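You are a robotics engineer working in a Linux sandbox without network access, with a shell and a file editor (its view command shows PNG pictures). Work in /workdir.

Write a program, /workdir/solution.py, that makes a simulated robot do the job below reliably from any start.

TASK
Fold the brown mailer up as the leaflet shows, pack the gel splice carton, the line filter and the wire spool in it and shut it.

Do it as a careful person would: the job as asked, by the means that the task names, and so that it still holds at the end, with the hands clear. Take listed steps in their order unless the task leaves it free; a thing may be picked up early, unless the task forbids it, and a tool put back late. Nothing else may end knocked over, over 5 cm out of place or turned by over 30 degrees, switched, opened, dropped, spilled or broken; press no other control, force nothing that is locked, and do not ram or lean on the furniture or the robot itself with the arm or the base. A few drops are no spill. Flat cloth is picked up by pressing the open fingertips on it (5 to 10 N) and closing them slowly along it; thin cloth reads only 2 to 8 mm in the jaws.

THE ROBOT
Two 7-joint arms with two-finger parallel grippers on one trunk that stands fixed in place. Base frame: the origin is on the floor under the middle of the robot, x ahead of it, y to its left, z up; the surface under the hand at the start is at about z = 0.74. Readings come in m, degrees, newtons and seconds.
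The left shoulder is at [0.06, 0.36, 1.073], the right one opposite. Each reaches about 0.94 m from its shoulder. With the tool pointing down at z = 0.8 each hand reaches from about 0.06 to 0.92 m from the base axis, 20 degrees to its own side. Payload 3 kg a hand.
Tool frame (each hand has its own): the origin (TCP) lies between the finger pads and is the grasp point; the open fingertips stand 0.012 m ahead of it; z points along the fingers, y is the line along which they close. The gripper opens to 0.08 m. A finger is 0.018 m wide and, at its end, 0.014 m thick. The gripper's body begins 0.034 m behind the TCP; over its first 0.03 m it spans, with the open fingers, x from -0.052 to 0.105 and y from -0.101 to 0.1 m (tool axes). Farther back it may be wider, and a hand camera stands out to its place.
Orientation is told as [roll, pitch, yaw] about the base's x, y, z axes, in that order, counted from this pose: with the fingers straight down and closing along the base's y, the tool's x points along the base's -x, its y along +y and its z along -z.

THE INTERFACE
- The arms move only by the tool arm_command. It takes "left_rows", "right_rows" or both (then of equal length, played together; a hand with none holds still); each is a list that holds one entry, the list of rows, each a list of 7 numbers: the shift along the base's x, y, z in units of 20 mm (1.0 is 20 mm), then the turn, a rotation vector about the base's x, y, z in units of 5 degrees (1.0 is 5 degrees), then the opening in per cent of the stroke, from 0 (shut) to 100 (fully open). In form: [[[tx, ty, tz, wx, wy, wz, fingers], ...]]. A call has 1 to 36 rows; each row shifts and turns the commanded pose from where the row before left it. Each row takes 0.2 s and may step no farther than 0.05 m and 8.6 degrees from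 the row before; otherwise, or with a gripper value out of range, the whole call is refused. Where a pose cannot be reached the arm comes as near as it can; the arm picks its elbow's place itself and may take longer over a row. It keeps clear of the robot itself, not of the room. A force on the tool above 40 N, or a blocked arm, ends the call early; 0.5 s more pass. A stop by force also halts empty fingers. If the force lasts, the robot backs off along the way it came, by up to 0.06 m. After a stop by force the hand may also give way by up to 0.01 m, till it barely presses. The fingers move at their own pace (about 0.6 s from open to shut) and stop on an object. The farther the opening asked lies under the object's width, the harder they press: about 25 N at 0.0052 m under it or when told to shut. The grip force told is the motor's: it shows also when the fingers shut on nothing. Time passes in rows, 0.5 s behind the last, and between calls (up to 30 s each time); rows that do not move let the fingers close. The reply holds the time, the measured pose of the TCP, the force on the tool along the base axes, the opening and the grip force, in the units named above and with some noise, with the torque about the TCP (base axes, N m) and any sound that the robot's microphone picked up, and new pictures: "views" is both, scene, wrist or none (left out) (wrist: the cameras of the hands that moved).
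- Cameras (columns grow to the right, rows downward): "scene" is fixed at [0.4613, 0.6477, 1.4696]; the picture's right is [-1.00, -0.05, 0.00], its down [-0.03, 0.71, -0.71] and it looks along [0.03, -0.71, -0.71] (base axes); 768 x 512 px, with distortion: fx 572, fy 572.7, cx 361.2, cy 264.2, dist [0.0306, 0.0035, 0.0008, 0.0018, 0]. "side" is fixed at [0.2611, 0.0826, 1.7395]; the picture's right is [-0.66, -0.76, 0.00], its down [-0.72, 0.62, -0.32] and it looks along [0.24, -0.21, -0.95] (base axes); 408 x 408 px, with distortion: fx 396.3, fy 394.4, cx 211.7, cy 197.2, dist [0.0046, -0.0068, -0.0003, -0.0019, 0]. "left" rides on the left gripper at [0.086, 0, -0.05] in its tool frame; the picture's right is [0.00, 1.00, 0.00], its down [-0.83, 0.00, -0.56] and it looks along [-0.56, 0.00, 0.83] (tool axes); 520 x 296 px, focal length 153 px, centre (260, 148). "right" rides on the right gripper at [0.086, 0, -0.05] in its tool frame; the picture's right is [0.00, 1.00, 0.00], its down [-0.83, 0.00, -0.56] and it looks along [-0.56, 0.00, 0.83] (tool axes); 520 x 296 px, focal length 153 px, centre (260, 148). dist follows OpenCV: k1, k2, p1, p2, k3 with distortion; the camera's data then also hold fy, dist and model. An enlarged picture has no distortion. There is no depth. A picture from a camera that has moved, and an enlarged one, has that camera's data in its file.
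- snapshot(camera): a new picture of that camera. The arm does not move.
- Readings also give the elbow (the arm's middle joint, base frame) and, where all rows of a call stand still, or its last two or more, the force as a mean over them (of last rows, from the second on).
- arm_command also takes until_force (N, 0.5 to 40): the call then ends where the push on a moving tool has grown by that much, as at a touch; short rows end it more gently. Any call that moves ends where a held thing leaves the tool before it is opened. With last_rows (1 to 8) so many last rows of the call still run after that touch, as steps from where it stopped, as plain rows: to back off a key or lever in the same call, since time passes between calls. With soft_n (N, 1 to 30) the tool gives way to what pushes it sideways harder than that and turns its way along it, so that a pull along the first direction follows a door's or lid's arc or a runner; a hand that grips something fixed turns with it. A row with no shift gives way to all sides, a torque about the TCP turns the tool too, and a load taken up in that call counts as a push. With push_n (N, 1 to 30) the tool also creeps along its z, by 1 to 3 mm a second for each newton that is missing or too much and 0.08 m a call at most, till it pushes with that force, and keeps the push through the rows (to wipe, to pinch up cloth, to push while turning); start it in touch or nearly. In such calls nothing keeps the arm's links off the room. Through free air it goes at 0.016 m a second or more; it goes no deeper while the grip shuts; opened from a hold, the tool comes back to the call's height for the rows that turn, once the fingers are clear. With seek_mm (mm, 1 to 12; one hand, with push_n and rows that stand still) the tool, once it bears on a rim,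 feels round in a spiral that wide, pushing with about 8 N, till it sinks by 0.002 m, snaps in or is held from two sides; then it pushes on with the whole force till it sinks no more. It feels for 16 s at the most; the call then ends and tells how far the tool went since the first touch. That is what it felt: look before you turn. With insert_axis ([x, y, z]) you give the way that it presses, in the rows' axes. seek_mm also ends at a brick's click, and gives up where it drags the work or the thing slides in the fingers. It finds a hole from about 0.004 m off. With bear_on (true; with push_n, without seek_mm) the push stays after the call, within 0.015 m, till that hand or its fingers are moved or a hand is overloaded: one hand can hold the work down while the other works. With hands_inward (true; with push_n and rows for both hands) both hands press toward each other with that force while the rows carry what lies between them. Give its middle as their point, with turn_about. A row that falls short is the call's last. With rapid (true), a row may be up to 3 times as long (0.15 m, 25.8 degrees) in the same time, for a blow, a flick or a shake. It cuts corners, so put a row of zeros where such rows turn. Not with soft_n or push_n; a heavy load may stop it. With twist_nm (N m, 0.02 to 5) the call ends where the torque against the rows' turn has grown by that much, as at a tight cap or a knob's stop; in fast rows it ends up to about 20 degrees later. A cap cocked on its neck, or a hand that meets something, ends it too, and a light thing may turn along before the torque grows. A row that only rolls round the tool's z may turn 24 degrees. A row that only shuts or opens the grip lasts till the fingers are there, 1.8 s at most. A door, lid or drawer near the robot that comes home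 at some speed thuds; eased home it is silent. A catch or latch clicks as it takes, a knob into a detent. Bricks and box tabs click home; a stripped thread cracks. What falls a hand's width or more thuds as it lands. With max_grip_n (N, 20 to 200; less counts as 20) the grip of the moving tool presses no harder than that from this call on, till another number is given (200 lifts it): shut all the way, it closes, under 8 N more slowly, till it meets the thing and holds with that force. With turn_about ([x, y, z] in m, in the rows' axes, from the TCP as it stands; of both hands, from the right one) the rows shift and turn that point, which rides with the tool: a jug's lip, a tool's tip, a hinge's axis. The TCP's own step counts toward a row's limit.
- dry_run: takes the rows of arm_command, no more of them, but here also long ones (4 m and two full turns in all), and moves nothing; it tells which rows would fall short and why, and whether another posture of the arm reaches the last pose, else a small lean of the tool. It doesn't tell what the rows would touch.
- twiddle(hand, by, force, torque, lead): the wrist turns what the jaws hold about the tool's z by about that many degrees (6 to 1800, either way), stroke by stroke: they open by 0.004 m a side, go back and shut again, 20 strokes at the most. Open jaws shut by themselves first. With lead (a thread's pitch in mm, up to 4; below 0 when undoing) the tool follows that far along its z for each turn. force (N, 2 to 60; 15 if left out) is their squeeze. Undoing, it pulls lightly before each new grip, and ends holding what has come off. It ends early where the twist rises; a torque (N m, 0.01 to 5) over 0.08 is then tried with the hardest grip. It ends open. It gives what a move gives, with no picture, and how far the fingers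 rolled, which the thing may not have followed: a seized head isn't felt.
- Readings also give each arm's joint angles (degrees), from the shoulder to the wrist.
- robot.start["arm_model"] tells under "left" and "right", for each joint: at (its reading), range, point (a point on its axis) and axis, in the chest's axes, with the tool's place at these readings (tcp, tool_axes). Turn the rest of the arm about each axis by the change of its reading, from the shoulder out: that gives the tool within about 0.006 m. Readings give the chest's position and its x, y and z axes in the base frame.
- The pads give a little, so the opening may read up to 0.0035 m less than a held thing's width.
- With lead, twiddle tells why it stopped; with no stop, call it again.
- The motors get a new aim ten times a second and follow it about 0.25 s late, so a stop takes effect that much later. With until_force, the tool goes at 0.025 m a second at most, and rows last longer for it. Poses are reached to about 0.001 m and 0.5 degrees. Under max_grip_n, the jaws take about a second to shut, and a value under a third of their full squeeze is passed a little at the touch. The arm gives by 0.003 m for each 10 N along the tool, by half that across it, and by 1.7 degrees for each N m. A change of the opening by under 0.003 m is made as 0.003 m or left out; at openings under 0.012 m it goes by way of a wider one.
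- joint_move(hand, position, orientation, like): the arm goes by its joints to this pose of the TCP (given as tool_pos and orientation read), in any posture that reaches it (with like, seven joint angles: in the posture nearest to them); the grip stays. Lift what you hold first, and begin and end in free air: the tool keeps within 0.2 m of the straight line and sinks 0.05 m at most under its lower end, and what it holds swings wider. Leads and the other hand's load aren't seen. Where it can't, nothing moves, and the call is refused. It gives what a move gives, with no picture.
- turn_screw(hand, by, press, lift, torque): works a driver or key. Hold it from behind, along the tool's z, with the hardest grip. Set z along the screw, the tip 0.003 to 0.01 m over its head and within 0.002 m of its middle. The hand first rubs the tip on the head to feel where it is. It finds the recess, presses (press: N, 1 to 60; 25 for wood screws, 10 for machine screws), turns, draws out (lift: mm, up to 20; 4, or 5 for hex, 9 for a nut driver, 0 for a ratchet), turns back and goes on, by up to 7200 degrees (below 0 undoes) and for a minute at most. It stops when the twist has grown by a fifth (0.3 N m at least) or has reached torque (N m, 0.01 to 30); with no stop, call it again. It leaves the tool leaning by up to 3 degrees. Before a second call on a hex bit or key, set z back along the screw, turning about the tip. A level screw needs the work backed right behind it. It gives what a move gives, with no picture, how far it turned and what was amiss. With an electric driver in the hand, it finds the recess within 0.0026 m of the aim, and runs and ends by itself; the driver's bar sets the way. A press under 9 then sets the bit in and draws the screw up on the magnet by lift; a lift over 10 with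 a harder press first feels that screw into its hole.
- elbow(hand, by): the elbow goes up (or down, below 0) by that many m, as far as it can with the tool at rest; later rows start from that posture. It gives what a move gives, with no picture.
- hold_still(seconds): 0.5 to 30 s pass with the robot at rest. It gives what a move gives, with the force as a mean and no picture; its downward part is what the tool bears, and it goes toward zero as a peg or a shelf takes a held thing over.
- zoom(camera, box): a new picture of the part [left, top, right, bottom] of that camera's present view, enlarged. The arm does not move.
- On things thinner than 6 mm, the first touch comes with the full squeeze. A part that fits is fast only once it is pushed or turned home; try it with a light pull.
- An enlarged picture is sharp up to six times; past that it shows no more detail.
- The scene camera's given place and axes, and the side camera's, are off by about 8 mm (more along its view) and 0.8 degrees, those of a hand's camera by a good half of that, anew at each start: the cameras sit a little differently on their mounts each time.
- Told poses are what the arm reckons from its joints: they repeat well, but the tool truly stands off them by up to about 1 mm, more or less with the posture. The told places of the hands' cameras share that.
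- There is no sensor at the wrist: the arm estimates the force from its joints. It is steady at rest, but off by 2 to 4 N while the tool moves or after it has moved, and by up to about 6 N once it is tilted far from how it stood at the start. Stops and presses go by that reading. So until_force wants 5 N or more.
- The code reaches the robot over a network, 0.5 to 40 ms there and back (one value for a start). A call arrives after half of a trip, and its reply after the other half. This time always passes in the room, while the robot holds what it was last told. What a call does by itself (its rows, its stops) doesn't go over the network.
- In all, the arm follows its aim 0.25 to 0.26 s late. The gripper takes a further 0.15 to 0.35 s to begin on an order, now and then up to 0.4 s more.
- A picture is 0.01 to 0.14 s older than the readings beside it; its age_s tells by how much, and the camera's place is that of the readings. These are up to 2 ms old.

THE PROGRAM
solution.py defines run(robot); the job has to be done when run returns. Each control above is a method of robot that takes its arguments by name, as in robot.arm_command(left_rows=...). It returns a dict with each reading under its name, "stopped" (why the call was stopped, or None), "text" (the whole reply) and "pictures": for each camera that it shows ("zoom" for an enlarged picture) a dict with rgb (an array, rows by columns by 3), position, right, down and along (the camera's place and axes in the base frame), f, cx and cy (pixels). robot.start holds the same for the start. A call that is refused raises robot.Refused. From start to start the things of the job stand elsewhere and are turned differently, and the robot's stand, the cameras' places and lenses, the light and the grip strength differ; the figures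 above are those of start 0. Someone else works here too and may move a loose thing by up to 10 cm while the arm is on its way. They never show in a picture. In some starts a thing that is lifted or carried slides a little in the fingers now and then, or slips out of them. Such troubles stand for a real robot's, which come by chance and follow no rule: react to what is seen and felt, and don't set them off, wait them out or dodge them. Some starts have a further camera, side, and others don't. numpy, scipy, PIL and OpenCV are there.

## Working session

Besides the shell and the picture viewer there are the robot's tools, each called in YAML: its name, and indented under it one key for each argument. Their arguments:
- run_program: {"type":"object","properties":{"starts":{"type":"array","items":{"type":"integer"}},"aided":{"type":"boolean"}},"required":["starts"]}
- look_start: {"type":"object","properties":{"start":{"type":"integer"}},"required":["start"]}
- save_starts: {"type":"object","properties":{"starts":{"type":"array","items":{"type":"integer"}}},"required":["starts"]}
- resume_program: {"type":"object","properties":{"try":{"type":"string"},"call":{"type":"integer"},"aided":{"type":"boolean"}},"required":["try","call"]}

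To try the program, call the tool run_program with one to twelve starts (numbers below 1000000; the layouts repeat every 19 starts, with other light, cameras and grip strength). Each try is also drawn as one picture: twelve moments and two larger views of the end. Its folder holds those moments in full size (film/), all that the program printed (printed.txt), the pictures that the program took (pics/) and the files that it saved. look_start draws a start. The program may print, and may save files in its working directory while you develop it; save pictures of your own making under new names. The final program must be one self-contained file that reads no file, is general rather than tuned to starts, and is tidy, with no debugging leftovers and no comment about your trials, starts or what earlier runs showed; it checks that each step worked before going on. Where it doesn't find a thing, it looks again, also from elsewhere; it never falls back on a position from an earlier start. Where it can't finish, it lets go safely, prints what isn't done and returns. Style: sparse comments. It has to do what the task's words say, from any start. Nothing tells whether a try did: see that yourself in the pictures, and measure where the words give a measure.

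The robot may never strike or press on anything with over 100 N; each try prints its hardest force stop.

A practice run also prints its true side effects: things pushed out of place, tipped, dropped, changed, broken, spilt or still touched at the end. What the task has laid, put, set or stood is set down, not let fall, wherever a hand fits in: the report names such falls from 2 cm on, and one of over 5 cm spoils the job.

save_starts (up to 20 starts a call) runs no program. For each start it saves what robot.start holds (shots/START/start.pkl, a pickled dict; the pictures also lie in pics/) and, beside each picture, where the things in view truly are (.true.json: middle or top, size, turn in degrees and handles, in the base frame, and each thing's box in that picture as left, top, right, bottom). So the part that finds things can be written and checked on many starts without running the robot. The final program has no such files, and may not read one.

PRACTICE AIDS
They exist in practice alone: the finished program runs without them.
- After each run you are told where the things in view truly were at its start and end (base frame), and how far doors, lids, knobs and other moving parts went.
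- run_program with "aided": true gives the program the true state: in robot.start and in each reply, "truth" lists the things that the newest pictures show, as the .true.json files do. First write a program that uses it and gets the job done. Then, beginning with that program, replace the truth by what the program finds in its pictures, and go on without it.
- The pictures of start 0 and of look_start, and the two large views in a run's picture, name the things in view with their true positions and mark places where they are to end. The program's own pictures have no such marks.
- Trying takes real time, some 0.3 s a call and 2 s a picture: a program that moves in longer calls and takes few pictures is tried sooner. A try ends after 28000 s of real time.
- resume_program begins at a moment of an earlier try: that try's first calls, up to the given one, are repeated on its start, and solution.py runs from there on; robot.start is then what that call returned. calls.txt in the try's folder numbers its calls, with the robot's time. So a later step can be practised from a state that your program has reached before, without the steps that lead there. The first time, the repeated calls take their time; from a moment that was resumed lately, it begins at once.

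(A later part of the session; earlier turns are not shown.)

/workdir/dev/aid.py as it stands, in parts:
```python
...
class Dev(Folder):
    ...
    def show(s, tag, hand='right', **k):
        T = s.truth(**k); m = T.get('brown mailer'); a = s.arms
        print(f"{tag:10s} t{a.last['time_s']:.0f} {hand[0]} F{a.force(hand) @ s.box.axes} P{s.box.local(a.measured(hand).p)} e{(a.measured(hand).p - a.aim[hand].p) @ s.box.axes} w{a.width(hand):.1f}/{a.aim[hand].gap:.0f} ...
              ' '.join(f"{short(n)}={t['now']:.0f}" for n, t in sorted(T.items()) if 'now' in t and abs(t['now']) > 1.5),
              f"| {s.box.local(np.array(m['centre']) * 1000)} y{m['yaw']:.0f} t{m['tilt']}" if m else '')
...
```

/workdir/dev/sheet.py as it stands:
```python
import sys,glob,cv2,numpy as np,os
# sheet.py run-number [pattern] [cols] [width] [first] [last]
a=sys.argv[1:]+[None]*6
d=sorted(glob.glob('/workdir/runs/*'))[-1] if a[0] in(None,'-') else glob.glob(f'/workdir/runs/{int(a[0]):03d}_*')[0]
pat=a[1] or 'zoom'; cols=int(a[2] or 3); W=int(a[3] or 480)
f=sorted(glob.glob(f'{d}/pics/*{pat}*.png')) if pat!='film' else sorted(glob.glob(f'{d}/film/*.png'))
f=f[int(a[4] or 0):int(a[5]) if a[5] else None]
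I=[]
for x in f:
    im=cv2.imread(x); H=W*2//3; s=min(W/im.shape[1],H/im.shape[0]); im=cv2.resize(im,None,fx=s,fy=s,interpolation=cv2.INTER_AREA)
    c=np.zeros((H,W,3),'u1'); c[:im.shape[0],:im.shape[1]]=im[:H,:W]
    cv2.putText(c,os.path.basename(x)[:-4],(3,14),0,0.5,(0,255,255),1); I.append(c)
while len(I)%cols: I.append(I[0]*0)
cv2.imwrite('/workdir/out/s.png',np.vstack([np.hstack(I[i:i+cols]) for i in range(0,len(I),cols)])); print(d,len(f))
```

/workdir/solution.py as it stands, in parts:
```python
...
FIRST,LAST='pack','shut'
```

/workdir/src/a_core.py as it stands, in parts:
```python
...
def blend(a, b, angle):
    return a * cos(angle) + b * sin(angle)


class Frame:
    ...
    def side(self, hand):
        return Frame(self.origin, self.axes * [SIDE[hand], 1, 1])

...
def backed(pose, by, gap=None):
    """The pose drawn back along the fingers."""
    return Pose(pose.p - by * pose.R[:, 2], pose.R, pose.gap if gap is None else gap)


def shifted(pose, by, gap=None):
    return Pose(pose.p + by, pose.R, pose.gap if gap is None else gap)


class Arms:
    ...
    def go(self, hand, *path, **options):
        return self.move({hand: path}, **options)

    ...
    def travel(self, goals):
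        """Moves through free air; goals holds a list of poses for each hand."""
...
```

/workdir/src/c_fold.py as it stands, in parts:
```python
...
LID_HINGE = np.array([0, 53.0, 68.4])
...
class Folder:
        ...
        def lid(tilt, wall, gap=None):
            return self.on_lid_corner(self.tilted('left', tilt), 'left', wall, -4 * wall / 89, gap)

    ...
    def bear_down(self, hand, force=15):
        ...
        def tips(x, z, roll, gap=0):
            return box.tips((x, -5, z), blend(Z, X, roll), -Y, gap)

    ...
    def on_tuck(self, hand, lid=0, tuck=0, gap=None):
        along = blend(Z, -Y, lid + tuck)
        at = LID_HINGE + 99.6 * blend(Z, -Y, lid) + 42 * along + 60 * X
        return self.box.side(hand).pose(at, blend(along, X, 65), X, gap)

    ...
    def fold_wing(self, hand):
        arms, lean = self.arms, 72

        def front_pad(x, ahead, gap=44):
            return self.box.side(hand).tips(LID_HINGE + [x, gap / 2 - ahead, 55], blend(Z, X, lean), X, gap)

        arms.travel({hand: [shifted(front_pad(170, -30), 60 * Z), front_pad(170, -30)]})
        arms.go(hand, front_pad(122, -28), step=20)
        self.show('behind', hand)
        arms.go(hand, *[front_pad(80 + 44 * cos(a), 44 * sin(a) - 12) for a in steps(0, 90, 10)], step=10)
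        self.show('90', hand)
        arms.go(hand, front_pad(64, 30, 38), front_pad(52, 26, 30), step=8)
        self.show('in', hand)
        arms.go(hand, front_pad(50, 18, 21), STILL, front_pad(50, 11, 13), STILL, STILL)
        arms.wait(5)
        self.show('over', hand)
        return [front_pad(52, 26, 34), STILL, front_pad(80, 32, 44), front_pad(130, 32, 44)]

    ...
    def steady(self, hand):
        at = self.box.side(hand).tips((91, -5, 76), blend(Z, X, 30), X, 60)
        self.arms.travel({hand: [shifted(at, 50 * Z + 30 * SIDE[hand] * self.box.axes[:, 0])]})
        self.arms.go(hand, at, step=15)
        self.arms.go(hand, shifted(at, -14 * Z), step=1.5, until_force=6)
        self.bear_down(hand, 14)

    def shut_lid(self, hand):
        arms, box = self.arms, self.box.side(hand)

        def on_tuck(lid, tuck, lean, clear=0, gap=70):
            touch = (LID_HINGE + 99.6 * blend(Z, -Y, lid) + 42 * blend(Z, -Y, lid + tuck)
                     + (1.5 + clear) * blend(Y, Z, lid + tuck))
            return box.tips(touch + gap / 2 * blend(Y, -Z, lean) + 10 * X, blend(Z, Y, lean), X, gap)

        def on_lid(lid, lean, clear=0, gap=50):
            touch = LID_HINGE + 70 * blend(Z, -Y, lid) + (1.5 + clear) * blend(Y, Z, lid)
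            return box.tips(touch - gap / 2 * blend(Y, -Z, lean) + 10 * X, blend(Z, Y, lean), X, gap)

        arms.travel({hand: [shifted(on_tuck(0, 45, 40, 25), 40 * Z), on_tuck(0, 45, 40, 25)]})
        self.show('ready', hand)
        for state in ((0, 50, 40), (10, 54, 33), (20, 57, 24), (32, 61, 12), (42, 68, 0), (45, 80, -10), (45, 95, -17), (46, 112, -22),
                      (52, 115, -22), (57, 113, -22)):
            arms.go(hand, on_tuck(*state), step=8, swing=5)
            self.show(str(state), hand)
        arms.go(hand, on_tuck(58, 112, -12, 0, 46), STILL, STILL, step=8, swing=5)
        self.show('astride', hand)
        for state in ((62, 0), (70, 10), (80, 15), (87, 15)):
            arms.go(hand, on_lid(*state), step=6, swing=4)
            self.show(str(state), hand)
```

```bash
cd /workdir; sed -n '10,31p' runs/042_start4/printed.txt | sed -E 's/ (RBE|RFE|LBE|LFE|RIW|LIW|ROW|LOW|RWT|LWT)=[0-9]+//g' | cut -c1-200; dev/marks 42; python3 dev/sheet.py 42 zoom 4 400 -24 -4
```

```text
{'gel splice carton': (array([23.4, -8.1, 11. ]), 5.0, 0), 'line filter': (array([-25.8,  -7.8,  12. ]), -175.0, 0), 'wire spool': (array([22.3, -9. , 28. ]), -8.0, 0)}
## pack t 358.7 [-36.0, -31.9, 47.4, 157.4, 30.4, 49.5, -58.9] [81.1, -62.6, -70.1, 153.1, -60.2, 74.4, 9.9]
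tuck held  t365 l F[ 1.   0.  -0.1] P[-59.8  55.3 210.4] e[ 0.2 -0.1  0.4] w2.6/0 g39 c0 BW=89 FW=89 RLW=7 | [0. 0. 1.] y-85 t0
pressed    t368 l F[0.9 0.2 9. ] P[-59.5  56.1 210.2] e[0.5 0.6 2.7] w2.6/0 g40 c0 BW=89 FW=89 RLW=7 | [0. 0. 2.] y-85 t0
behind     t373 r F[ 3.  -2.8 -2.4] P[133.9 102.1 127.3] e[ 0.5 -0.9  0.2] w43.3/44 g0 c0 BW=89 RLW=7 | [0. 0. 2.] y-85 t0
90         t376 r F[ 5.  -2.1 -2.1] P[ 92.6  42.1 127.4] e[ 1.2 -0.9  0.3] w43.3/44 g0 c0 BW=90 lid=-2 RLW=91 | [-0.1 -1.   2. ] y-85 t0
in         t377 r F[ 5.8 -1.7 -2.6] P[ 63.8  41.1 127.5] e[ 0.4 -0.9  0.4] w30.6/30 g1 c0 BW=90 FW=90 lid=-2 RLW=137 | [0. 0. 2.] y-85 t0
over       t385 r F[ 4.9 -2.5 -1.8] P[ 62.1  48.  127.5] e[ 0.7 -0.5  0.4] w13.0/13 g2 c0 BW=90 FW=90 lid=-2 RLW=161 | [-0.1 -1.   2. ] y-86 t0
free       t387 r F[ 1.  -3.  -1.6] P[141.3  42.3 127.9] e[-0.1 -0.7  0.8] w44.0/44 g0 c0 BW=90 lid=-2 RLW=94 | [-0.1 -1.   2. ] y-85 t0
## wing_r t 399.6 [-33.8, -31.0, 45.2, 157.7, 29.0, 48.9, -57.9] [51.3, -29.7, -43.8, 157.3, -27.3, 48.4, -14.6]
tuck held  t406 r F[ 4.5 -2.7  0.5] P[ 59.6  55.3 210. ] e[-0.4 -0.2  0. ] w2.6/0 g39 c0 BW=90 FW=90 RLW=94 | [0. 0. 2.] y-85 t0
pressed    t408 r F[ 3.  -2.7  8.2] P[ 59.7  55.5 209.9] e[-0.3  0.   2.7] w2.6/0 g39 c0 BW=90 FW=90 RLW=94 | [0.1 1.  2. ] y-85 t0
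behind     t412 l F[ 0.7 -0.6 -1.4] P[-132.6  102.3  126.4] e[ 0.8 -0.7 -0.7] w44.4/44 g0 c0 BW=90 RLW=94 | [0.1 1.  2. ] y-85 t0
90         t415 l F[-1.2 -0.1 -1.9] P[-90.9  42.  127.3] e[ 0.5 -1.   0.2] w44.4/44 g0 c0 BW=90 FW=90 LLW=93 RLW=94 | [ 1.  -0.1  2. ] y-84 t0
in         t417 l F[-1.1 -0.2 -1.6] P[-63.   40.8 127.4] e[ 0.4 -1.2  0.3] w29.7/30 g0 c0 BW=90 FW=90 LLW=138 RLW=94 | [0.1 1.  2. ] y-85 t0
over       t424 l F[ 1.3 -0.4 -1.1] P[-61.4  47.8 126.7] e[ 0.  -0.7 -0.4] w11.4/13 g1 c0 BW=90 FW=90 LLW=164 lid=-2 RLW=94 | [0. 0. 2.] y-85 t0
tuck over  t431 r F[ 2.4 -6.6  0.4] P[ 59.8  10.3 169.2] e[-0.2 -0.7 -0.3] w2.6/0 g39 c0 BW=90 LLW=165 lid=3 RLW=94 TF=85 | [0.5 6.  1. ] y-84 t0
free       t435 l F[ 2.5 -0.4 -1.7] P[-141.3   42.9  127.4] e[ 0.1 -0.1  0.3] w44.4/44 g0 c0 LLW=99 RLW=94 TF=53 | [0.3 4.  2. ] y-85 t0
end        t447 r F[0.3 0.2 1.2] P[296.3 -47.1 229.6] e[-0.8 -1.  -0.4] w49.9/50 g0 c0 LLW=99 RLW=94 TF=47 | [0.5 6.  1. ] y-85 t0
## wing_l t 447.6 [-42.4, -35.7, 53.9, 156.7, 36.6, 52.3, -63.5] [46.5, -27.6, -38.5, 157.6, -23.1, 47.3, -17.4]
pressed    t458 r F[ 1.1 -4.2 13.6] P[96.6 -5.6 79.6] e[ 0.6 -0.6  4.2] w59.8/60 g0 c0 BW=89 FW=90 LLW=99 lid=3 RLW=94 TF=47 | [0.1 1.  1. ] y-84 t0
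ready      t460 l F[0.7 0.3 0. ] P[ -9.4  77.1 202.5] e[ 0.6  0.5 -0.6] w70.4/70 g0 c0 BW=89 FW=90 LLW=99 RLW=96 TF=47 | [0.1 1.  2. ] y-84 t0
042_start4 [('pack', ['265']), ('wing_r', ['292']), ('wing_l', ['323'])]
/workdir/runs/042_start4 20
```

View /workdir/out/s.png

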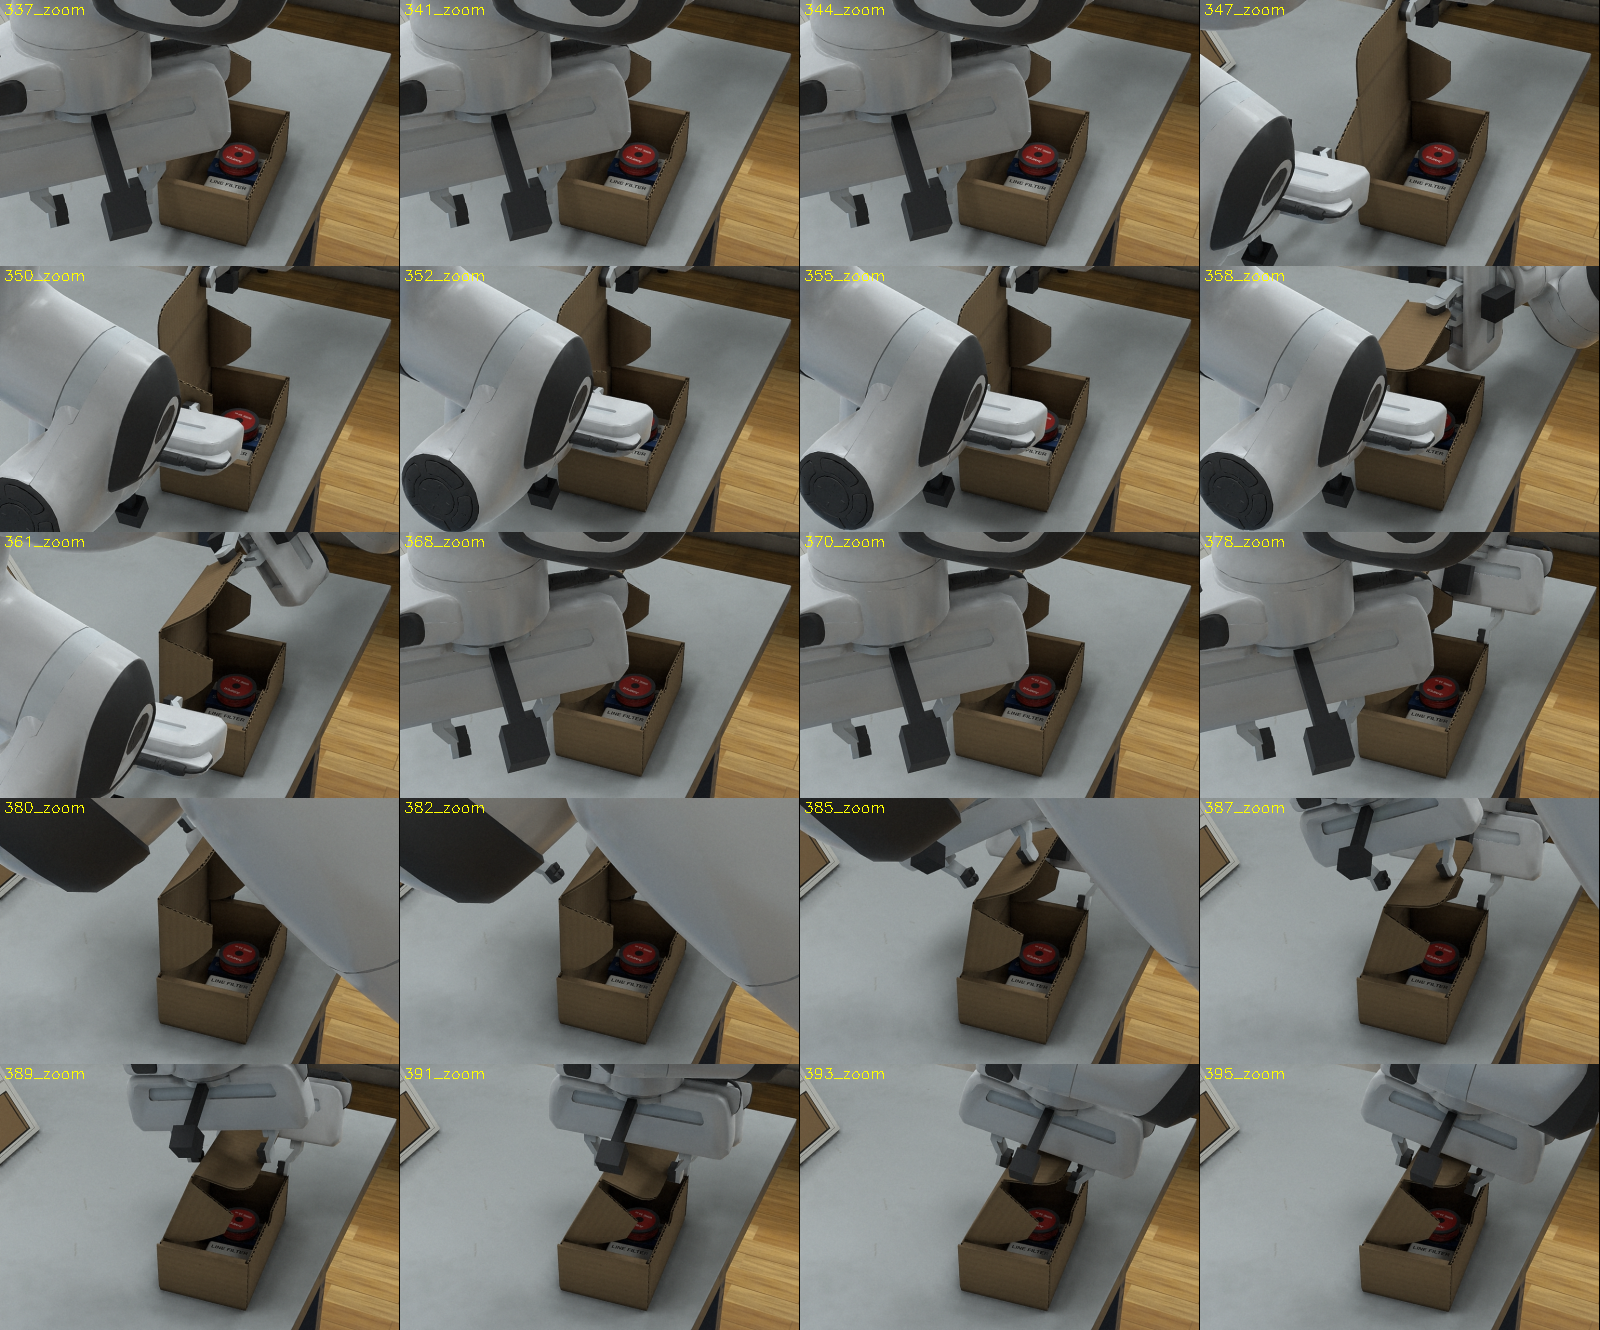

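```bash
cd /workdir; python3 - <<'E'
p='/workdir/src/c_fold.py'; s=open(p).read()
s=s.replace("tips((91, -5, 76), blend(Z, X, 30), X, 60)","tips((90.5, -12, 76), blend(Z, X, 42), X, 50)")
s=s.replace("self.bear_down(hand, 14)","self.bear_down(hand, 18)")
s=s.replace("front_pad(50, 11, 13)","front_pad(50, 11.5, 14)")
open(p,'w').write(s)
p='/workdir/dev/aid.py'; s=open(p).read()
s=s.replace("if 'now' in t and abs(t['now']) > 1.5)","if 'now' in t and abs(t['now']) > 1.5 and not (s.arms.last['time_s']>290 and FIRST in('pack','wing_r','wing_l','shut') and ('ear' in n or 'er wall' in n or 'top' in n)))")
open(p,'w').write(s)
E
dev/mk shut shut
```

```text
(no output)
```

resume_program:
  try: "042_start4"
  call: 323
  aided: true

```text
start 4: the program ran to its end; ended at 527 s after 62 calls; force stops 0; side effects: none; picture: runs/043_start4/film.png
truly, at the start (base frame, m): brown mailer middle [0.464, 0.012, 0.741], turned -88.0 degrees; gel splice carton middle [0.421, -0.313, 0.748], turned -17.0 degrees; brown mailer inside top [0.468, 0.012, 0.743], turned -88.0 degrees; line filter middle [0.62, -0.296, 0.749], turned -141.0 degrees; wire spool middle [0.692, 0.205, 0.748], turned -13.0 degrees; brown mailer left lid wing middle [0.629, 0.118, 0.741], turned to 0.0 degrees (shut 90.0, open 0.0); brown mailer left back ear middle [0.544, 0.122, 0.741], turned to 0.0 degrees (shut 90.0, open 0.0); brown mailer right inner wall middle [0.469, -0.183, 0.741], turned to -0.0 degrees (shut 90.0, open 0.0); brown mailer left inner wall middle [0.458, 0.207, 0.741], turned to -0.0 degrees (shut 90.0, open 0.0); brown mailer left wall top middle [0.459, 0.171, 0.741], turned to -0.0 degrees (shut 90.0, open 0.0); brown mailer lid middle [0.632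, 0.017, 0.741], turned to -0.0 degrees (shut 90.0, open 0.0); leaflet middle [0.918, 0.078, 0.873], turned -87.0 degrees; brown mailer left outer wall middle [0.46, 0.134, 0.741], turned to -0.0 degrees (shut 90.0, open 0.0); brown mailer tuck flap middle [0.712, 0.019, 0.741], turned to -0.0 degrees (shut 90.0, open 0.0); brown mailer right wall top middle [0.468, -0.147, 0.741], turned to -0.0 degrees (shut 90.0, open 0.0); splice tray middle [0.685, 0.475, 0.745], turned -1.0 degrees
truly, at the end (base frame, m): brown mailer middle [0.44, 0.012, 0.741], turned -79.0 degrees; gel splice carton middle [0.437, -0.012, 0.751], turned 12.0 degrees; line filter middle [0.425, 0.035, 0.752], turned -169.0 degrees; wire spool middle [0.436, -0.013, 0.768], turned -1.0 degrees; brown mailer left wall top middle [0.424, 0.096, 0.808], turned to 92.9 degrees (shut 90.0, open 0.0); brown mailer left lid wing middle [0.423, 0.083, 0.818], turned to 98.3 degrees (shut 90.0, open 0.0); brown mailer right wall top middle [0.457, -0.072, 0.808], turned to 92.1 degrees (shut 90.0, open 0.0); brown mailer right lid wing middle [0.451, -0.063, 0.818], turned to 94.3 degrees (shut 90.0, open 0.0); brown mailer left outer wall middle [0.424, 0.099, 0.775], turned to 89.6 degrees (shut 90.0, open 0.0); brown mailer left inner wall middle [0.425, 0.092, 0.776], turned to 86.4 degrees (shut 90.0, open 0.0); brown mailer right front ear middle [0.429, -0.077, 0.773], turned to 90.0 degrees (shut 90.0, open 0.0); brown mailer right outer wall middle [0.457, -0.075, 0.775], turned to 89.6 degrees (shut 90.0, open 0.0); brown mailer right inner wall middle [0.456, -0.068, 0.776], turned to 87.3 degrees (shut 90.0, open 0.0); brown mailer tuck flap middle [0.383, 0.001, 0.858], turned to 53.5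 degrees (shut 90.0, open 0.0); brown mailer lid middle [0.45, 0.014, 0.838], turned to 53.0 degrees (shut 90.0, open 0.0); brown mailer back wall middle [0.491, 0.022, 0.775], turned to 90.9 degrees (shut 90.0, open 0.0)
truly, parts that move: brown mailer left lid wing turns from 90 (shut) to 0 (open) degrees: 0 at the start, -0.6 to 165 on the way, 98.3 at the end; brown mailer left back ear turns from 90 (shut) to 0 (open) degrees: 0 at the start, 0 to 0 on the way, 0 at the end; brown mailer right inner wall turns from 90 (shut) to 0 (open) degrees: -0 at the start, -0 to 87.3 on the way, 87.3 at the end; brown mailer left inner wall turns from 90 (shut) to 0 (open) degrees: -0 at the start, -0 to 86.4 on the way, 86.4 at the end; brown mailer left wall top turns from 90 (shut) to 0 (open) degrees: -0 at the start, -0 to 93.7 on the way, 92.9 at the end; brown mailer lid turns from 90 (shut) to 0 (open) degrees: -0 at the start, -2.4 to 85.9 on the way, 53 at the end; brown mailer left outer wall turns from 90 (shut) to 0 (open) degrees: -0 at the start, -0 to 89.6 on the way, 89.6 at the end; brown mailer tuck flap turns from 90 (shut) to 0 (open) degrees: -0 at the start, -0 to 115 on the way, 53.5 at the end
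lid=25 RLW=94 TF=72 | [0. 0. 1.] y-85 t0
(42, 68, 0) t468 l F[ 1.4 -1.2  3.4] P[-10.1 -18.4 141.9] e[-0.1  0.2  0.4] w70.4/70 g0 c0 BW=91 FW=90 LLW=99 lid=34 RLW=94 TF=79 | [0. 0. 1.] y-85 t0
(45, 80, -10) t469 l F[ 0.6 -1.6  3. ] P[-10.4 -20.5 134.7] e[-0.4 -0.2  0.8] w70.4/70 g1 c0 BW=91 FW=90 LLW=99 lid=38 RLW=94 TF=88 | [0. 0. 1.] y-85 t0
(45, 95, -17) t470 l F[ 0.1 -2.8  1.9] P[-10.2 -15.8 129.5] e[-0.2 -0.2  0.2] w70.4/70 g0 c0 BW=91 FW=90 LLW=99 lid=38 RLW=94 TF=101 | [0. 0. 1.] y-85 t0
(46, 112, -22) t471 l F[-1.3 -3.9  4.4] P[-10.1  -7.8 124.5] e[-0.1 -0.   1.1] w70.6/70 g0 c0 BW=91 FW=90 LLW=99 lid=38 RLW=94 TF=115 | [0.1 1.  1. ] y-85 t0
(52, 115, -22) t472 l F[ 0.8 -5.6  3.8] P[-10.1  -9.5 114.4] e[-0.1 -1.   1. ] w70.8/70 g1 c0 BW=90 FW=90 LLW=99 lid=46 RLW=94 TF=115 | [-0.9  1.1  1. ] y-85 t0
(57, 113, -22) t473 l F[ 0.9 -2.5  2.5] P[-10.2 -11.1 106.3] e[-0.2  0.3  0.5] w70.6/70 g1 c0 BW=90 FW=90 LLW=99 lid=51 RLW=94 TF=115 | [-0.9  1.1  1. ] y-85 t0
astride    t474 l F[-2.4  2.2  7.1] P[-10.1 -17.9  99.7] e[-0.1  2.3  3.1] w51.7/46 g31 c0 BW=91 FW=90 LLW=98 lid=57 RLW=94 TF=115 | [-1.   0.1  1. ] y-85 t0
(62, 0)    t476 l F[-0.3 -0.8  1.9] P[-10.3 -31.6 114.9] e[-0.  -0.1  0.6] w50.2/50 g2 c0 BW=91 FW=89 LLW=98 lid=54 RLW=94 TF=98 | [ -5.9 -10.5   1. ] y-79 t0
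(70, 10)   t477 l F[ 1.3 -0.4  3.4] P[-10.3 -34.7 111.1] e[-0.3  0.1  1.2] w49.9/50 g1 c0 BW=91 FW=89 LLW=98 lid=63 RLW=94 TF=74 | [ -6.9 -10.4   1. ] y-79 t0
(80, 15)   t478 l F[-0.1 -1.5  5.6] P[ -9.8 -36.9 100.8] e[ 0.2 -0.2  0.7] w49.3/50 g0 c0 BW=91 FW=90 LLW=98 lid=76 RLW=94 TF=65 | [ -6.9 -10.4   1. ] y-79 t0
(87, 15)   t479 l F[-1.  -1.8  6.8] P[ -9.6 -38.   93.8] e[ 0.4 -0.1  2.2] w49.1/50 g0 c0 BW=91 FW=90 LLW=98 lid=85 RLW=94 TF=58 | [ -6.9 -10.4   1. ] y-79 t0
touch      t480 l F[ 0.5 -1.   5.3] P[ -9.9 -38.2  93.4] e[0.1 0.  1.5] w49.5/50 g0 c0 BW=91 FW=91 LLW=98 lid=86 RLW=94 TF=54 | [ -6.9 -10.4   1. ] y-79 t0
pressed    t484 l F[-0.7 -2.2 10.4] P[ -9.8 -38.3  92.4] e[ 0.2 -0.1  3.3] w49.1/50 g0 c0 BW=91 FW=91 LLW=98 lid=86 RLW=94 TF=54 | [ -6.9 -10.4   1. ] y-79 t0
free       t496 l F[ 1.3 -1.   0.2] P[-10.  -17.9 166.5] e[-0.1  0.4 -0. ] w49.5/50 g0 c0 BW=91 FW=91 LLW=98 lid=53 RLW=94 TF=54 | [-7.8 -9.4  1. ] y-79 t0
end        t526 r F[ 0.4 -1.1  0. ] P[297.1 -45.6 230.3] e[-0.1  0.5  0.3] w49.9/50 g0 c0 LLW=98 lid=53 RLW=94 TF=54 | [-7.8 -9.4  1. ] y-79 t0
## shut t 527.0 [-118.3, 35.7, 124.1, 155.5, -36.9, 52.9, -8.9] [41.6, -24.8, -33.6, 156.8, -18.4, 45.8, -21.5]
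```

```bash
cd /workdir; python3 - <<'E'
p='/workdir/src/c_fold.py'; s=open(p).read()
a=s.index("        arms.travel({hand: [shifted(on_tuck(0, 45")
s=s[:a]+'''        arms.travel({hand: [shifted(on_tuck(0, 45, 40, 25), 40 * Z), on_tuck(0, 45, 40, 25)]})
        for state in ((0, 46, 40), (10, 55, 33), (20, 63, 24), (30, 71, 14), (38, 78, 3), (43, 88, -8), (45, 100, -16), (47, 112, -22),
                      (54, 115, -22), (60, 112, -22), (64, 109, -22), (64, 109, -8)):
            arms.go(hand, on_tuck(*state), step=8, swing=5)
            self.show(str(state), hand)
        for state in ((66, -3, 0, 72), (72, 5), (80, 12), (87, 15)):
            arms.go(hand, on_lid(*state), step=6, swing=4)
            self.show(str(state), hand)
'''
s=s.replace("def on_tuck(lid, tuck, lean, clear=0, gap=70)","def on_tuck(lid, tuck, lean, clear=0, gap=62)").replace("99.6 * blend(Z, -Y, lid) + 42 * blend(Z, -Y, lid + tuck)\n","99.6 * blend(Z, -Y, lid) + 33 * blend(Z, -Y, lid + tuck)\n")
s=s.replace("def on_lid(lid, lean, clear=0, gap=50)","def on_lid(lid, lean, clear=0, gap=78)").replace("touch = LID_HINGE + 70 * blend(Z, -Y, lid)","touch = LID_HINGE + 42 * blend(Z, -Y, lid)")
s=s.replace("lean) + 10 * X, blend(Z, Y, lean), X, gap)","lean), blend(Z, Y, lean), X, gap)")
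open(p,'w').write(s)
E
dev/mk shut shut
```

```text
(no output)
```

resume_program:
  try: "042_start4"
  call: 323
  aided: true

```text
start 4: the program ran to its end; ended at 529 s after 64 calls; force stops 0; side effects: none; picture: runs/044_start4/film.png
truly, at the start (base frame, m): brown mailer middle [0.464, 0.012, 0.741], turned -88.0 degrees; gel splice carton middle [0.421, -0.313, 0.748], turned -17.0 degrees; brown mailer inside top [0.468, 0.012, 0.743], turned -88.0 degrees; line filter middle [0.62, -0.296, 0.749], turned -141.0 degrees; wire spool middle [0.692, 0.205, 0.748], turned -13.0 degrees; brown mailer left lid wing middle [0.629, 0.118, 0.741], turned to 0.0 degrees (shut 90.0, open 0.0); brown mailer left back ear middle [0.544, 0.122, 0.741], turned to 0.0 degrees (shut 90.0, open 0.0); brown mailer right inner wall middle [0.469, -0.183, 0.741], turned to -0.0 degrees (shut 90.0, open 0.0); brown mailer left inner wall middle [0.458, 0.207, 0.741], turned to -0.0 degrees (shut 90.0, open 0.0); brown mailer left wall top middle [0.459, 0.171, 0.741], turned to -0.0 degrees (shut 90.0, open 0.0); brown mailer lid middle [0.632, 0.017, 0.741], turned to -0.0 degrees (shut 90.0, open 0.0); leaflet middle [0.918, 0.078, 0.873], turned -87.0 degrees; brown mailer left outer wall middle [0.46, 0.134, 0.741], turned to -0.0 degrees (shut 90.0, open 0.0); brown mailer tuck flap middle [0.712, 0.019, 0.741], turned to -0.0 degrees (shut 90.0, open 0.0); brown mailer right wall top middle [0.468, -0.147, 0.741], turned to -0.0 degrees (shut 90.0, open 0.0); splice tray middle [0.685, 0.475, 0.745], turned -1.0 degrees
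truly, at the end (base frame, m): brown mailer middle [0.447, 0.008, 0.741], turned -84.0 degrees; gel splice carton middle [0.442, -0.016, 0.751], turned 7.0 degrees; line filter middle [0.435, 0.032, 0.752], turned -173.0 degrees; wire spool middle [0.442, -0.016, 0.768], turned -6.0 degrees; brown mailer left wall top middle [0.438, 0.092, 0.808], turned to 92.8 degrees (shut 90.0, open 0.0); brown mailer right wall top middle [0.457, -0.077, 0.808], turned to 92.3 degrees (shut 90.0, open 0.0); brown mailer left outer wall middle [0.437, 0.096, 0.775], turned to 89.6 degrees (shut 90.0, open 0.0); brown mailer left inner wall middle [0.438, 0.089, 0.776], turned to 86.6 degrees (shut 90.0, open 0.0); brown mailer right outer wall middle [0.457, -0.08, 0.775], turned to 89.6 degrees (shut 90.0, open 0.0); brown mailer left front ear middle [0.409, 0.089, 0.774], turned to 89.4 degrees (shut 90.0, open 0.0); brown mailer left lid wing middle [0.441, 0.081, 0.782], turned to 98.4 degrees (shut 90.0, open 0.0); brown mailer right inner wall middle [0.457, -0.073, 0.776], turned to 87.1 degrees (shut 90.0, open 0.0); brown mailer lid middle [0.448, 0.008, 0.806], turned to 91.5 degrees (shut 90.0, open 0.0); brown mailer front wall middle [0.396, 0.002, 0.775], turned to 89.3 degrees (shut 90.0, open 0.0); brown mailer tuck flap middle [0.399, 0.002, 0.774], turned to 88.1 degrees (shut 90.0, open 0.0); splice tray middle [0.685, 0.475, 0.745], turned -1.0 degrees
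truly, parts that move: brown mailer left lid wing turns from 90 (shut) to 0 (open) degrees: 0 at the start, 0 to 98.6 on the way, 98.4 at the end; brown mailer left back ear turns from 90 (shut) to 0 (open) degrees: 0 at the start, 0 to 0 on the way, 0 at the end; brown mailer right inner wall turns from 90 (shut) to 0 (open) degrees: -0 at the start, -0 to 87.1 on the way, 87.1 at the end; brown mailer left inner wall turns from 90 (shut) to 0 (open) degrees: -0 at the start, -0 to 86.6 on the way, 86.6 at the end; brown mailer left wall top turns from 90 (shut) to 0 (open) degrees: -0 at the start, -0 to 93.5 on the way, 92.8 at the end; brown mailer lid turns from 90 (shut) to 0 (open) degrees: -0 at the start, -0 to 91.5 on the way, 91.5 at the end; brown mailer left outer wall turns from 90 (shut) to 0 (open) degrees: -0 at the start, -0 to 89.6 on the way, 89.6 at the end; brown mailer tuck flap turns from 90 (shut) to 0 (open) degrees: -0 at the start, -0 to 115 on the way, 88.1 at the end
LLW=99 lid=35 RLW=94 TF=81 | [0. 0. 1.] y-85 t0
(43, 88, -8) t469 l F[ 0.2 -2.4  4. ] P[  0.5 -11.9 137.5] e[ 0.5 -0.1  0.6] w62.7/62 g0 c0 BW=91 FW=90 LLW=99 lid=40 RLW=94 TF=91 | [0.1 1.  1. ] y-85 t0
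(45, 100, -16) t470 l F[ 1.2 -3.4  3. ] P[  0.9 -12.  133.7] e[ 0.9 -0.9  1. ] w62.7/62 g0 c0 BW=91 FW=90 LLW=99 lid=43 RLW=94 TF=102 | [0.1 1.  1. ] y-85 t0
(47, 112, -22) t470 l F[ 1.2 -2.8  4. ] P[  0.8 -10.4 129.6] e[ 0.8 -1.6  0.8] w62.7/62 g0 c0 BW=91 FW=90 LLW=99 lid=44 RLW=94 TF=113 | [0.1 1.  1. ] y-85 t0
(54, 115, -22) t471 l F[ 0.2 -4.4  2.7] P[  0.2 -12.  118.6] e[ 0.2 -0.9  1. ] w62.7/62 g0 c0 BW=91 FW=90 LLW=98 lid=45 RLW=94 TF=115 | [0.1 1.  1. ] y-85 t0
(60, 112, -22) t472 l F[ 0.9 -1.8  2.4] P[  0.6 -15.4 108.9] e[ 0.6 -0.3  0.4] w62.5/62 g0 c0 BW=91 FW=90 LLW=98 lid=46 RLW=94 TF=115 | [0.1 1.  1. ] y-85 t0
(64, 109, -22) t474 l F[ 0.6 -0.8  2.9] P[  0.  -18.  102.4] e[ 0.  -0.2  0.2] w62.0/62 g2 c0 BW=91 FW=90 LLW=98 lid=46 RLW=94 TF=115 | [-0.9  1.1  1. ] y-85 t0
(64, 109, -8) t475 l F[ 0.9 -2.7  7.5] P[  1.1 -14.   98.2] e[ 1.1 -1.   2.5] w62.0/62 g1 c0 BW=91 FW=90 LLW=98 lid=57 RLW=94 TF=110 | [-0.9  1.1  1. ] y-85 t0
(66, -3, 0, 72) t476 l F[-1.4  2.   4.9] P[ -0.3 -20.   98.1] e[-0.3  1.3  1.1] w72.6/72 g2 c0 BW=91 FW=89 LLW=98 lid=59 RLW=94 TF=108 | [-2.1 -0.8  2. ] y-84 t0
(72, 5)    t478 l F[-1.2  1.8  5.5] P[ -0.4 -22.7  99.7] e[-0.4  1.6  1.5] w78.1/78 g1 c0 BW=91 FW=89 LLW=98 lid=64 RLW=94 TF=106 | [-2.2 -1.8  1. ] y-83 t0
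(80, 12)   t478 l F[-0.3  1.2  3.8] P[ -0.4 -23.   98.1] e[-0.4  0.8  1.1] w77.7/78 g1 c0 BW=91 FW=89 LLW=98 lid=75 RLW=94 TF=102 | [-2.3 -2.8  1. ] y-83 t0
(87, 15)   t479 l F[-2.7 -0.8  5.3] P[  0.1 -22.6  95.7] e[0.1 0.8 1.9] w77.4/78 g0 c0 BW=91 FW=89 LLW=98 lid=85 RLW=94 TF=94 | [-2.3 -2.8  1. ] y-83 t0
touch      t481 l F[ 0.1 -0.9  5. ] P[ -0.  -23.   93.3] e[0.  0.  1.4] w77.4/78 g0 c0 BW=91 FW=89 LLW=98 lid=92 RLW=94 TF=88 | [-2.2 -1.8  1. ] y-83 t0
pressed    t485 l F[-2.3 -0.7 11.5] P[  0.  -22.9  92.1] e[0.  0.1 4. ] w77.2/78 g0 c0 BW=91 FW=89 LLW=98 lid=92 RLW=94 TF=88 | [-2.2 -1.8  1. ] y-83 t0
free       t498 l F[ 0.6 -1.  -0.9] P[  0.2  -3.7 166.3] e[ 0.2 -0.3  0.6] w77.7/78 g0 c0 BW=91 FW=89 LLW=98 lid=92 RLW=94 TF=88 | [-2.2 -1.8  1. ] y-83 t0
end        t528 r F[ 0.3 -0.4  0.3] P[297.4 -45.6 230.8] e[0.2 0.5 0.8] w49.9/50 g0 c0 BW=91 LLW=98 lid=92 RLW=94 | [-3.3 -2.7  1. ] y-84 t0
## shut t 528.8 [-117.3, 35.9, 123.3, 155.2, -37.3, 53.4, -8.5] [41.4, -24.9, -33.3, 156.8, -18.7, 45.8, -21.1]
```

```bash
cd /workdir; python3 - <<'E'
p='/workdir/src/c_fold.py'; s=open(p).read()
a=s.index("    def shut_lid")
s=s[:a]+'''    def shut_lid(self, hand):
        arms, box, hinge = self.arms, self.box.side(hand), LID_HINGE - 1.5 * Y

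        def astride(lid, tuck, gap=58):
            """The front fingertip bears on the tuck flap, the rear one on the lid."""
            along = blend(Z, -Y, lid)
            front = hinge + 99.6 * along + 38 * blend(Z, -Y, lid + tuck) + 1.5 * blend(Y, Z, lid + tuck)
            root = hinge + 1.5 * blend(Y, Z, lid) - front
            rear = front + root - along * (root @ along + np.sqrt(gap ** 2 - root @ root + (root @ along) ** 2))
            return box.tips((front + rear) / 2, np.cross(X, rear - front), X, gap)

        def on_lid(lid, lean, gap=78):
            touch = hinge + 46 * blend(Z, -Y, lid) + 1.5 * blend(Y, Z, lid)
            return box.tips(touch - gap / 2 * blend(Y, -Z, lean), blend(Z, Y, lean), X, gap)

        first = astride(0, 46)
        arms.travel({hand: [shifted(backed(first, 40), 40 * Z), backed(first, 40)]})
        for state in ((0, 46), (10, 55), (20, 65), (30, 75), (38, 85), (43, 98), (46, 110), (53, 111), (60, 111), (64, 109)):
            arms.go(hand, astride(*state), step=8, swing=5)
            self.show(str(state), hand)
        for state in ((67, 6, 70), (73, 10), (80, 12), (87, 12)):
            arms.go(hand, on_lid(*state), step=6, swing=4)
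            self.show(str(state), hand)
'''
open(p,'w').write(s)
E
dev/mk shut shut
```

```text
(no output)
```

resume_program:
  try: "042_start4"
  call: 323
  aided: true

```text
start 4: the program ran to its end; ended at 528 s after 59 calls; force stops 0; side effects: none; picture: runs/045_start4/film.png
truly, at the start (base frame, m): brown mailer middle [0.464, 0.012, 0.741], turned -88.0 degrees; gel splice carton middle [0.421, -0.313, 0.748], turned -17.0 degrees; brown mailer inside top [0.468, 0.012, 0.743], turned -88.0 degrees; line filter middle [0.62, -0.296, 0.749], turned -141.0 degrees; wire spool middle [0.692, 0.205, 0.748], turned -13.0 degrees; brown mailer left lid wing middle [0.629, 0.118, 0.741], turned to 0.0 degrees (shut 90.0, open 0.0); brown mailer left back ear middle [0.544, 0.122, 0.741], turned to 0.0 degrees (shut 90.0, open 0.0); brown mailer right inner wall middle [0.469, -0.183, 0.741], turned to -0.0 degrees (shut 90.0, open 0.0); brown mailer left inner wall middle [0.458, 0.207, 0.741], turned to -0.0 degrees (shut 90.0, open 0.0); brown mailer left wall top middle [0.459, 0.171, 0.741], turned to -0.0 degrees (shut 90.0, open 0.0); brown mailer lid middle [0.632, 0.017, 0.741], turned to -0.0 degrees (shut 90.0, open 0.0); leaflet middle [0.918, 0.078, 0.873], turned -87.0 degrees; brown mailer left outer wall middle [0.46, 0.134, 0.741], turned to -0.0 degrees (shut 90.0, open 0.0); brown mailer tuck flap middle [0.712, 0.019, 0.741], turned to -0.0 degrees (shut 90.0, open 0.0); brown mailer right wall top middle [0.468, -0.147, 0.741], turned to -0.0 degrees (shut 90.0, open 0.0); splice tray middle [0.685, 0.475, 0.745], turned -1.0 degrees
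truly, at the end (base frame, m): brown mailer middle [0.446, 0.01, 0.741], turned -83.0 degrees; gel splice carton middle [0.44, -0.014, 0.751], turned 8.0 degrees; line filter middle [0.432, 0.034, 0.752], turned -172.0 degrees; wire spool middle [0.44, -0.014, 0.768], turned -5.0 degrees; brown mailer left wall top middle [0.435, 0.094, 0.808], turned to 93.1 degrees (shut 90.0, open 0.0); brown mailer right wall top middle [0.457, -0.075, 0.808], turned to 92.2 degrees (shut 90.0, open 0.0); brown mailer left outer wall middle [0.434, 0.098, 0.775], turned to 89.6 degrees (shut 90.0, open 0.0); brown mailer left inner wall middle [0.435, 0.091, 0.776], turned to 86.3 degrees (shut 90.0, open 0.0); brown mailer left lid wing middle [0.438, 0.083, 0.782], turned to 98.4 degrees (shut 90.0, open 0.0); brown mailer left front ear middle [0.406, 0.091, 0.774], turned to 89.5 degrees (shut 90.0, open 0.0); brown mailer right front ear middle [0.428, -0.078, 0.774], turned to 89.7 degrees (shut 90.0, open 0.0); brown mailer right outer wall middle [0.457, -0.078, 0.775], turned to 89.6 degrees (shut 90.0, open 0.0); brown mailer right inner wall middle [0.456, -0.071, 0.776], turned to 87.2 degrees (shut 90.0, open 0.0); brown mailer lid middle [0.446, 0.01, 0.806], turned to 91.5 degrees (shut 90.0, open 0.0); brown mailer front wall middle [0.394, 0.003, 0.775], turned to 89.4 degrees (shut 90.0, open 0.0); brown mailer tuck flap middle [0.397, 0.004, 0.774], turned to 88.1 degrees (shut 90.0, open 0.0)
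truly, parts that move: brown mailer left lid wing turns from 90 (shut) to 0 (open) degrees: 0 at the start, 0 to 98.6 on the way, 98.4 at the end; brown mailer left back ear turns from 90 (shut) to 0 (open) degrees: 0 at the start, 0 to 0 on the way, 0 at the end; brown mailer right inner wall turns from 90 (shut) to 0 (open) degrees: -0 at the start, -0 to 87.2 on the way, 87.2 at the end; brown mailer left inner wall turns from 90 (shut) to 0 (open) degrees: -0 at the start, -0 to 86.3 on the way, 86.3 at the end; brown mailer left wall top turns from 90 (shut) to 0 (open) degrees: -0 at the start, -0 to 93.5 on the way, 93.1 at the end; brown mailer lid turns from 90 (shut) to 0 (open) degrees: -0 at the start, -0 to 91.5 on the way, 91.5 at the end; brown mailer left outer wall turns from 90 (shut) to 0 (open) degrees: -0 at the start, -0 to 89.6 on the way, 89.6 at the end; brown mailer tuck flap turns from 90 (shut) to 0 (open) degrees: -0 at the start, -0 to 115 on the way, 88.1 at the end
 -0.6  0.7] w58.5/58 g1 c0 BW=91 FW=90 LLW=99 lid=18 RLW=94 TF=66 | [0. 0. 1.] y-85 t0
(30, 75)   t467 l F[2.2 0.3 3.1] P[ -0.4  -5.3 149.3] e[-0.4 -1.2  1.3] w58.5/58 g0 c0 BW=91 FW=90 LLW=99 lid=28 RLW=94 TF=74 | [0. 0. 1.] y-85 t0
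(38, 85)   t469 l F[ 1.5 -0.3  2.5] P[ -0.1 -13.  136.3] e[-0.1 -1.1  1.8] w56.3/58 g3 c0 BW=91 FW=90 LLW=99 lid=36 RLW=94 TF=85 | [0. 0. 1.] y-85 t0
(43, 98)   t470 l F[ 1.4 -3.6  3.5] P[ -0.1 -13.1 123.5] e[-0.1 -1.4  1. ] w59.4/58 g1 c0 BW=91 FW=90 LLW=98 lid=43 RLW=94 TF=95 | [0. 0. 1.] y-85 t0
(46, 110)  t471 l F[ 1.2 -2.9  3.8] P[ -0.3  -9.  114.9] e[-0.3 -1.7  1.2] w59.4/58 g1 c0 BW=91 FW=90 LLW=98 lid=45 RLW=94 TF=107 | [-1.   0.1  1. ] y-85 t0
(53, 111)  t472 l F[ 1.3 -1.7  2.9] P[ -0.8 -13.2 106.9] e[-0.8 -1.5  1. ] w59.4/58 g1 c0 BW=91 FW=90 LLW=98 lid=51 RLW=94 TF=109 | [-1.   0.1  1. ] y-85 t0
(60, 111)  t474 l F[-0.  -1.3  3.2] P[ -0.2 -16.3  99.6] e[-0.2 -0.5  1.7] w57.9/58 g3 c0 BW=91 FW=90 LLW=98 lid=56 RLW=94 TF=112 | [-0.9  1.1  1. ] y-85 t0
(64, 109)  t475 l F[0.7 0.8 3.1] P[ -0.6 -19.1  95.8] e[-0.6  0.1  2.3] w52.4/58 g16 c0 BW=91 FW=90 LLW=98 lid=61 RLW=94 TF=115 | [-1.   0.1  1. ] y-84 t0
(67, 6, 70) t477 l F[-2.4  4.   3.5] P[ -0.6 -22.8 105.4] e[-0.6  1.   2.1] w70.4/70 g2 c0 BW=91 FW=90 LLW=98 lid=60 RLW=94 TF=108 | [-2.2 -1.8  2. ] y-83 t0
(73, 10)   t478 l F[-0.7  1.8  3. ] P[ -0.6 -28.8 103.4] e[-0.6 -0.4  1.5] w78.5/78 g1 c0 BW=91 FW=89 LLW=98 lid=67 RLW=94 TF=106 | [-3.3 -3.7  2. ] y-82 t0
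(80, 12)   t479 l F[-1.5  0.9  4.2] P[ -0.2 -29.7  99.2] e[-0.2 -0.5  1.5] w78.3/78 g0 c0 BW=91 FW=89 LLW=98 lid=75 RLW=94 TF=102 | [-3.3 -3.7  1. ] y-82 t0
(87, 12)   t480 l F[-1.9 -0.9  5.1] P[ -0.2 -30.6  94.4] e[-0.2 -0.6  2.2] w78.1/78 g0 c0 BW=91 FW=89 LLW=98 lid=83 RLW=94 TF=96 | [-3.3 -3.7  1. ] y-82 t0
touch      t481 l F[ 1.5 -0.9  4.7] P[  0.4 -31.1  90.7] e[ 0.2 -0.   1.4] w78.1/78 g0 c0 BW=91 FW=89 LLW=98 lid=92 RLW=94 TF=88 | [-4.3 -3.6  1. ] y-82 t0
pressed    t485 l F[ 0.3 -1.1 10.7] P[  0.5 -31.   89.7] e[0.3 0.1 3.8] w77.9/78 g0 c0 BW=91 FW=89 LLW=98 lid=92 RLW=94 TF=88 | [-4.3 -3.6  1. ] y-82 t0
free       t497 l F[-0.2 -1.   0.2] P[ -0.4 -14.7 164.7] e[-0.5  0.5  0.4] w78.3/78 g0 c0 BW=91 FW=89 LLW=98 lid=92 RLW=94 TF=88 | [-4.3 -3.6  1. ] y-82 t0
end        t527 r F[ 0.7 -0.7  0.5] P[297.4 -45.6 230.8] e[0.2 0.5 0.8] w49.9/50 g0 c0 LLW=98 lid=92 RLW=94 | [-5.3 -3.5  1. ] y-83 t0
## shut t 528.2 [-117.8, 35.9, 123.7, 155.5, -37.7, 52.9, -8.2] [41.5, -24.7, -33.4, 156.6, -18.4, 46.1, -21.4]
```

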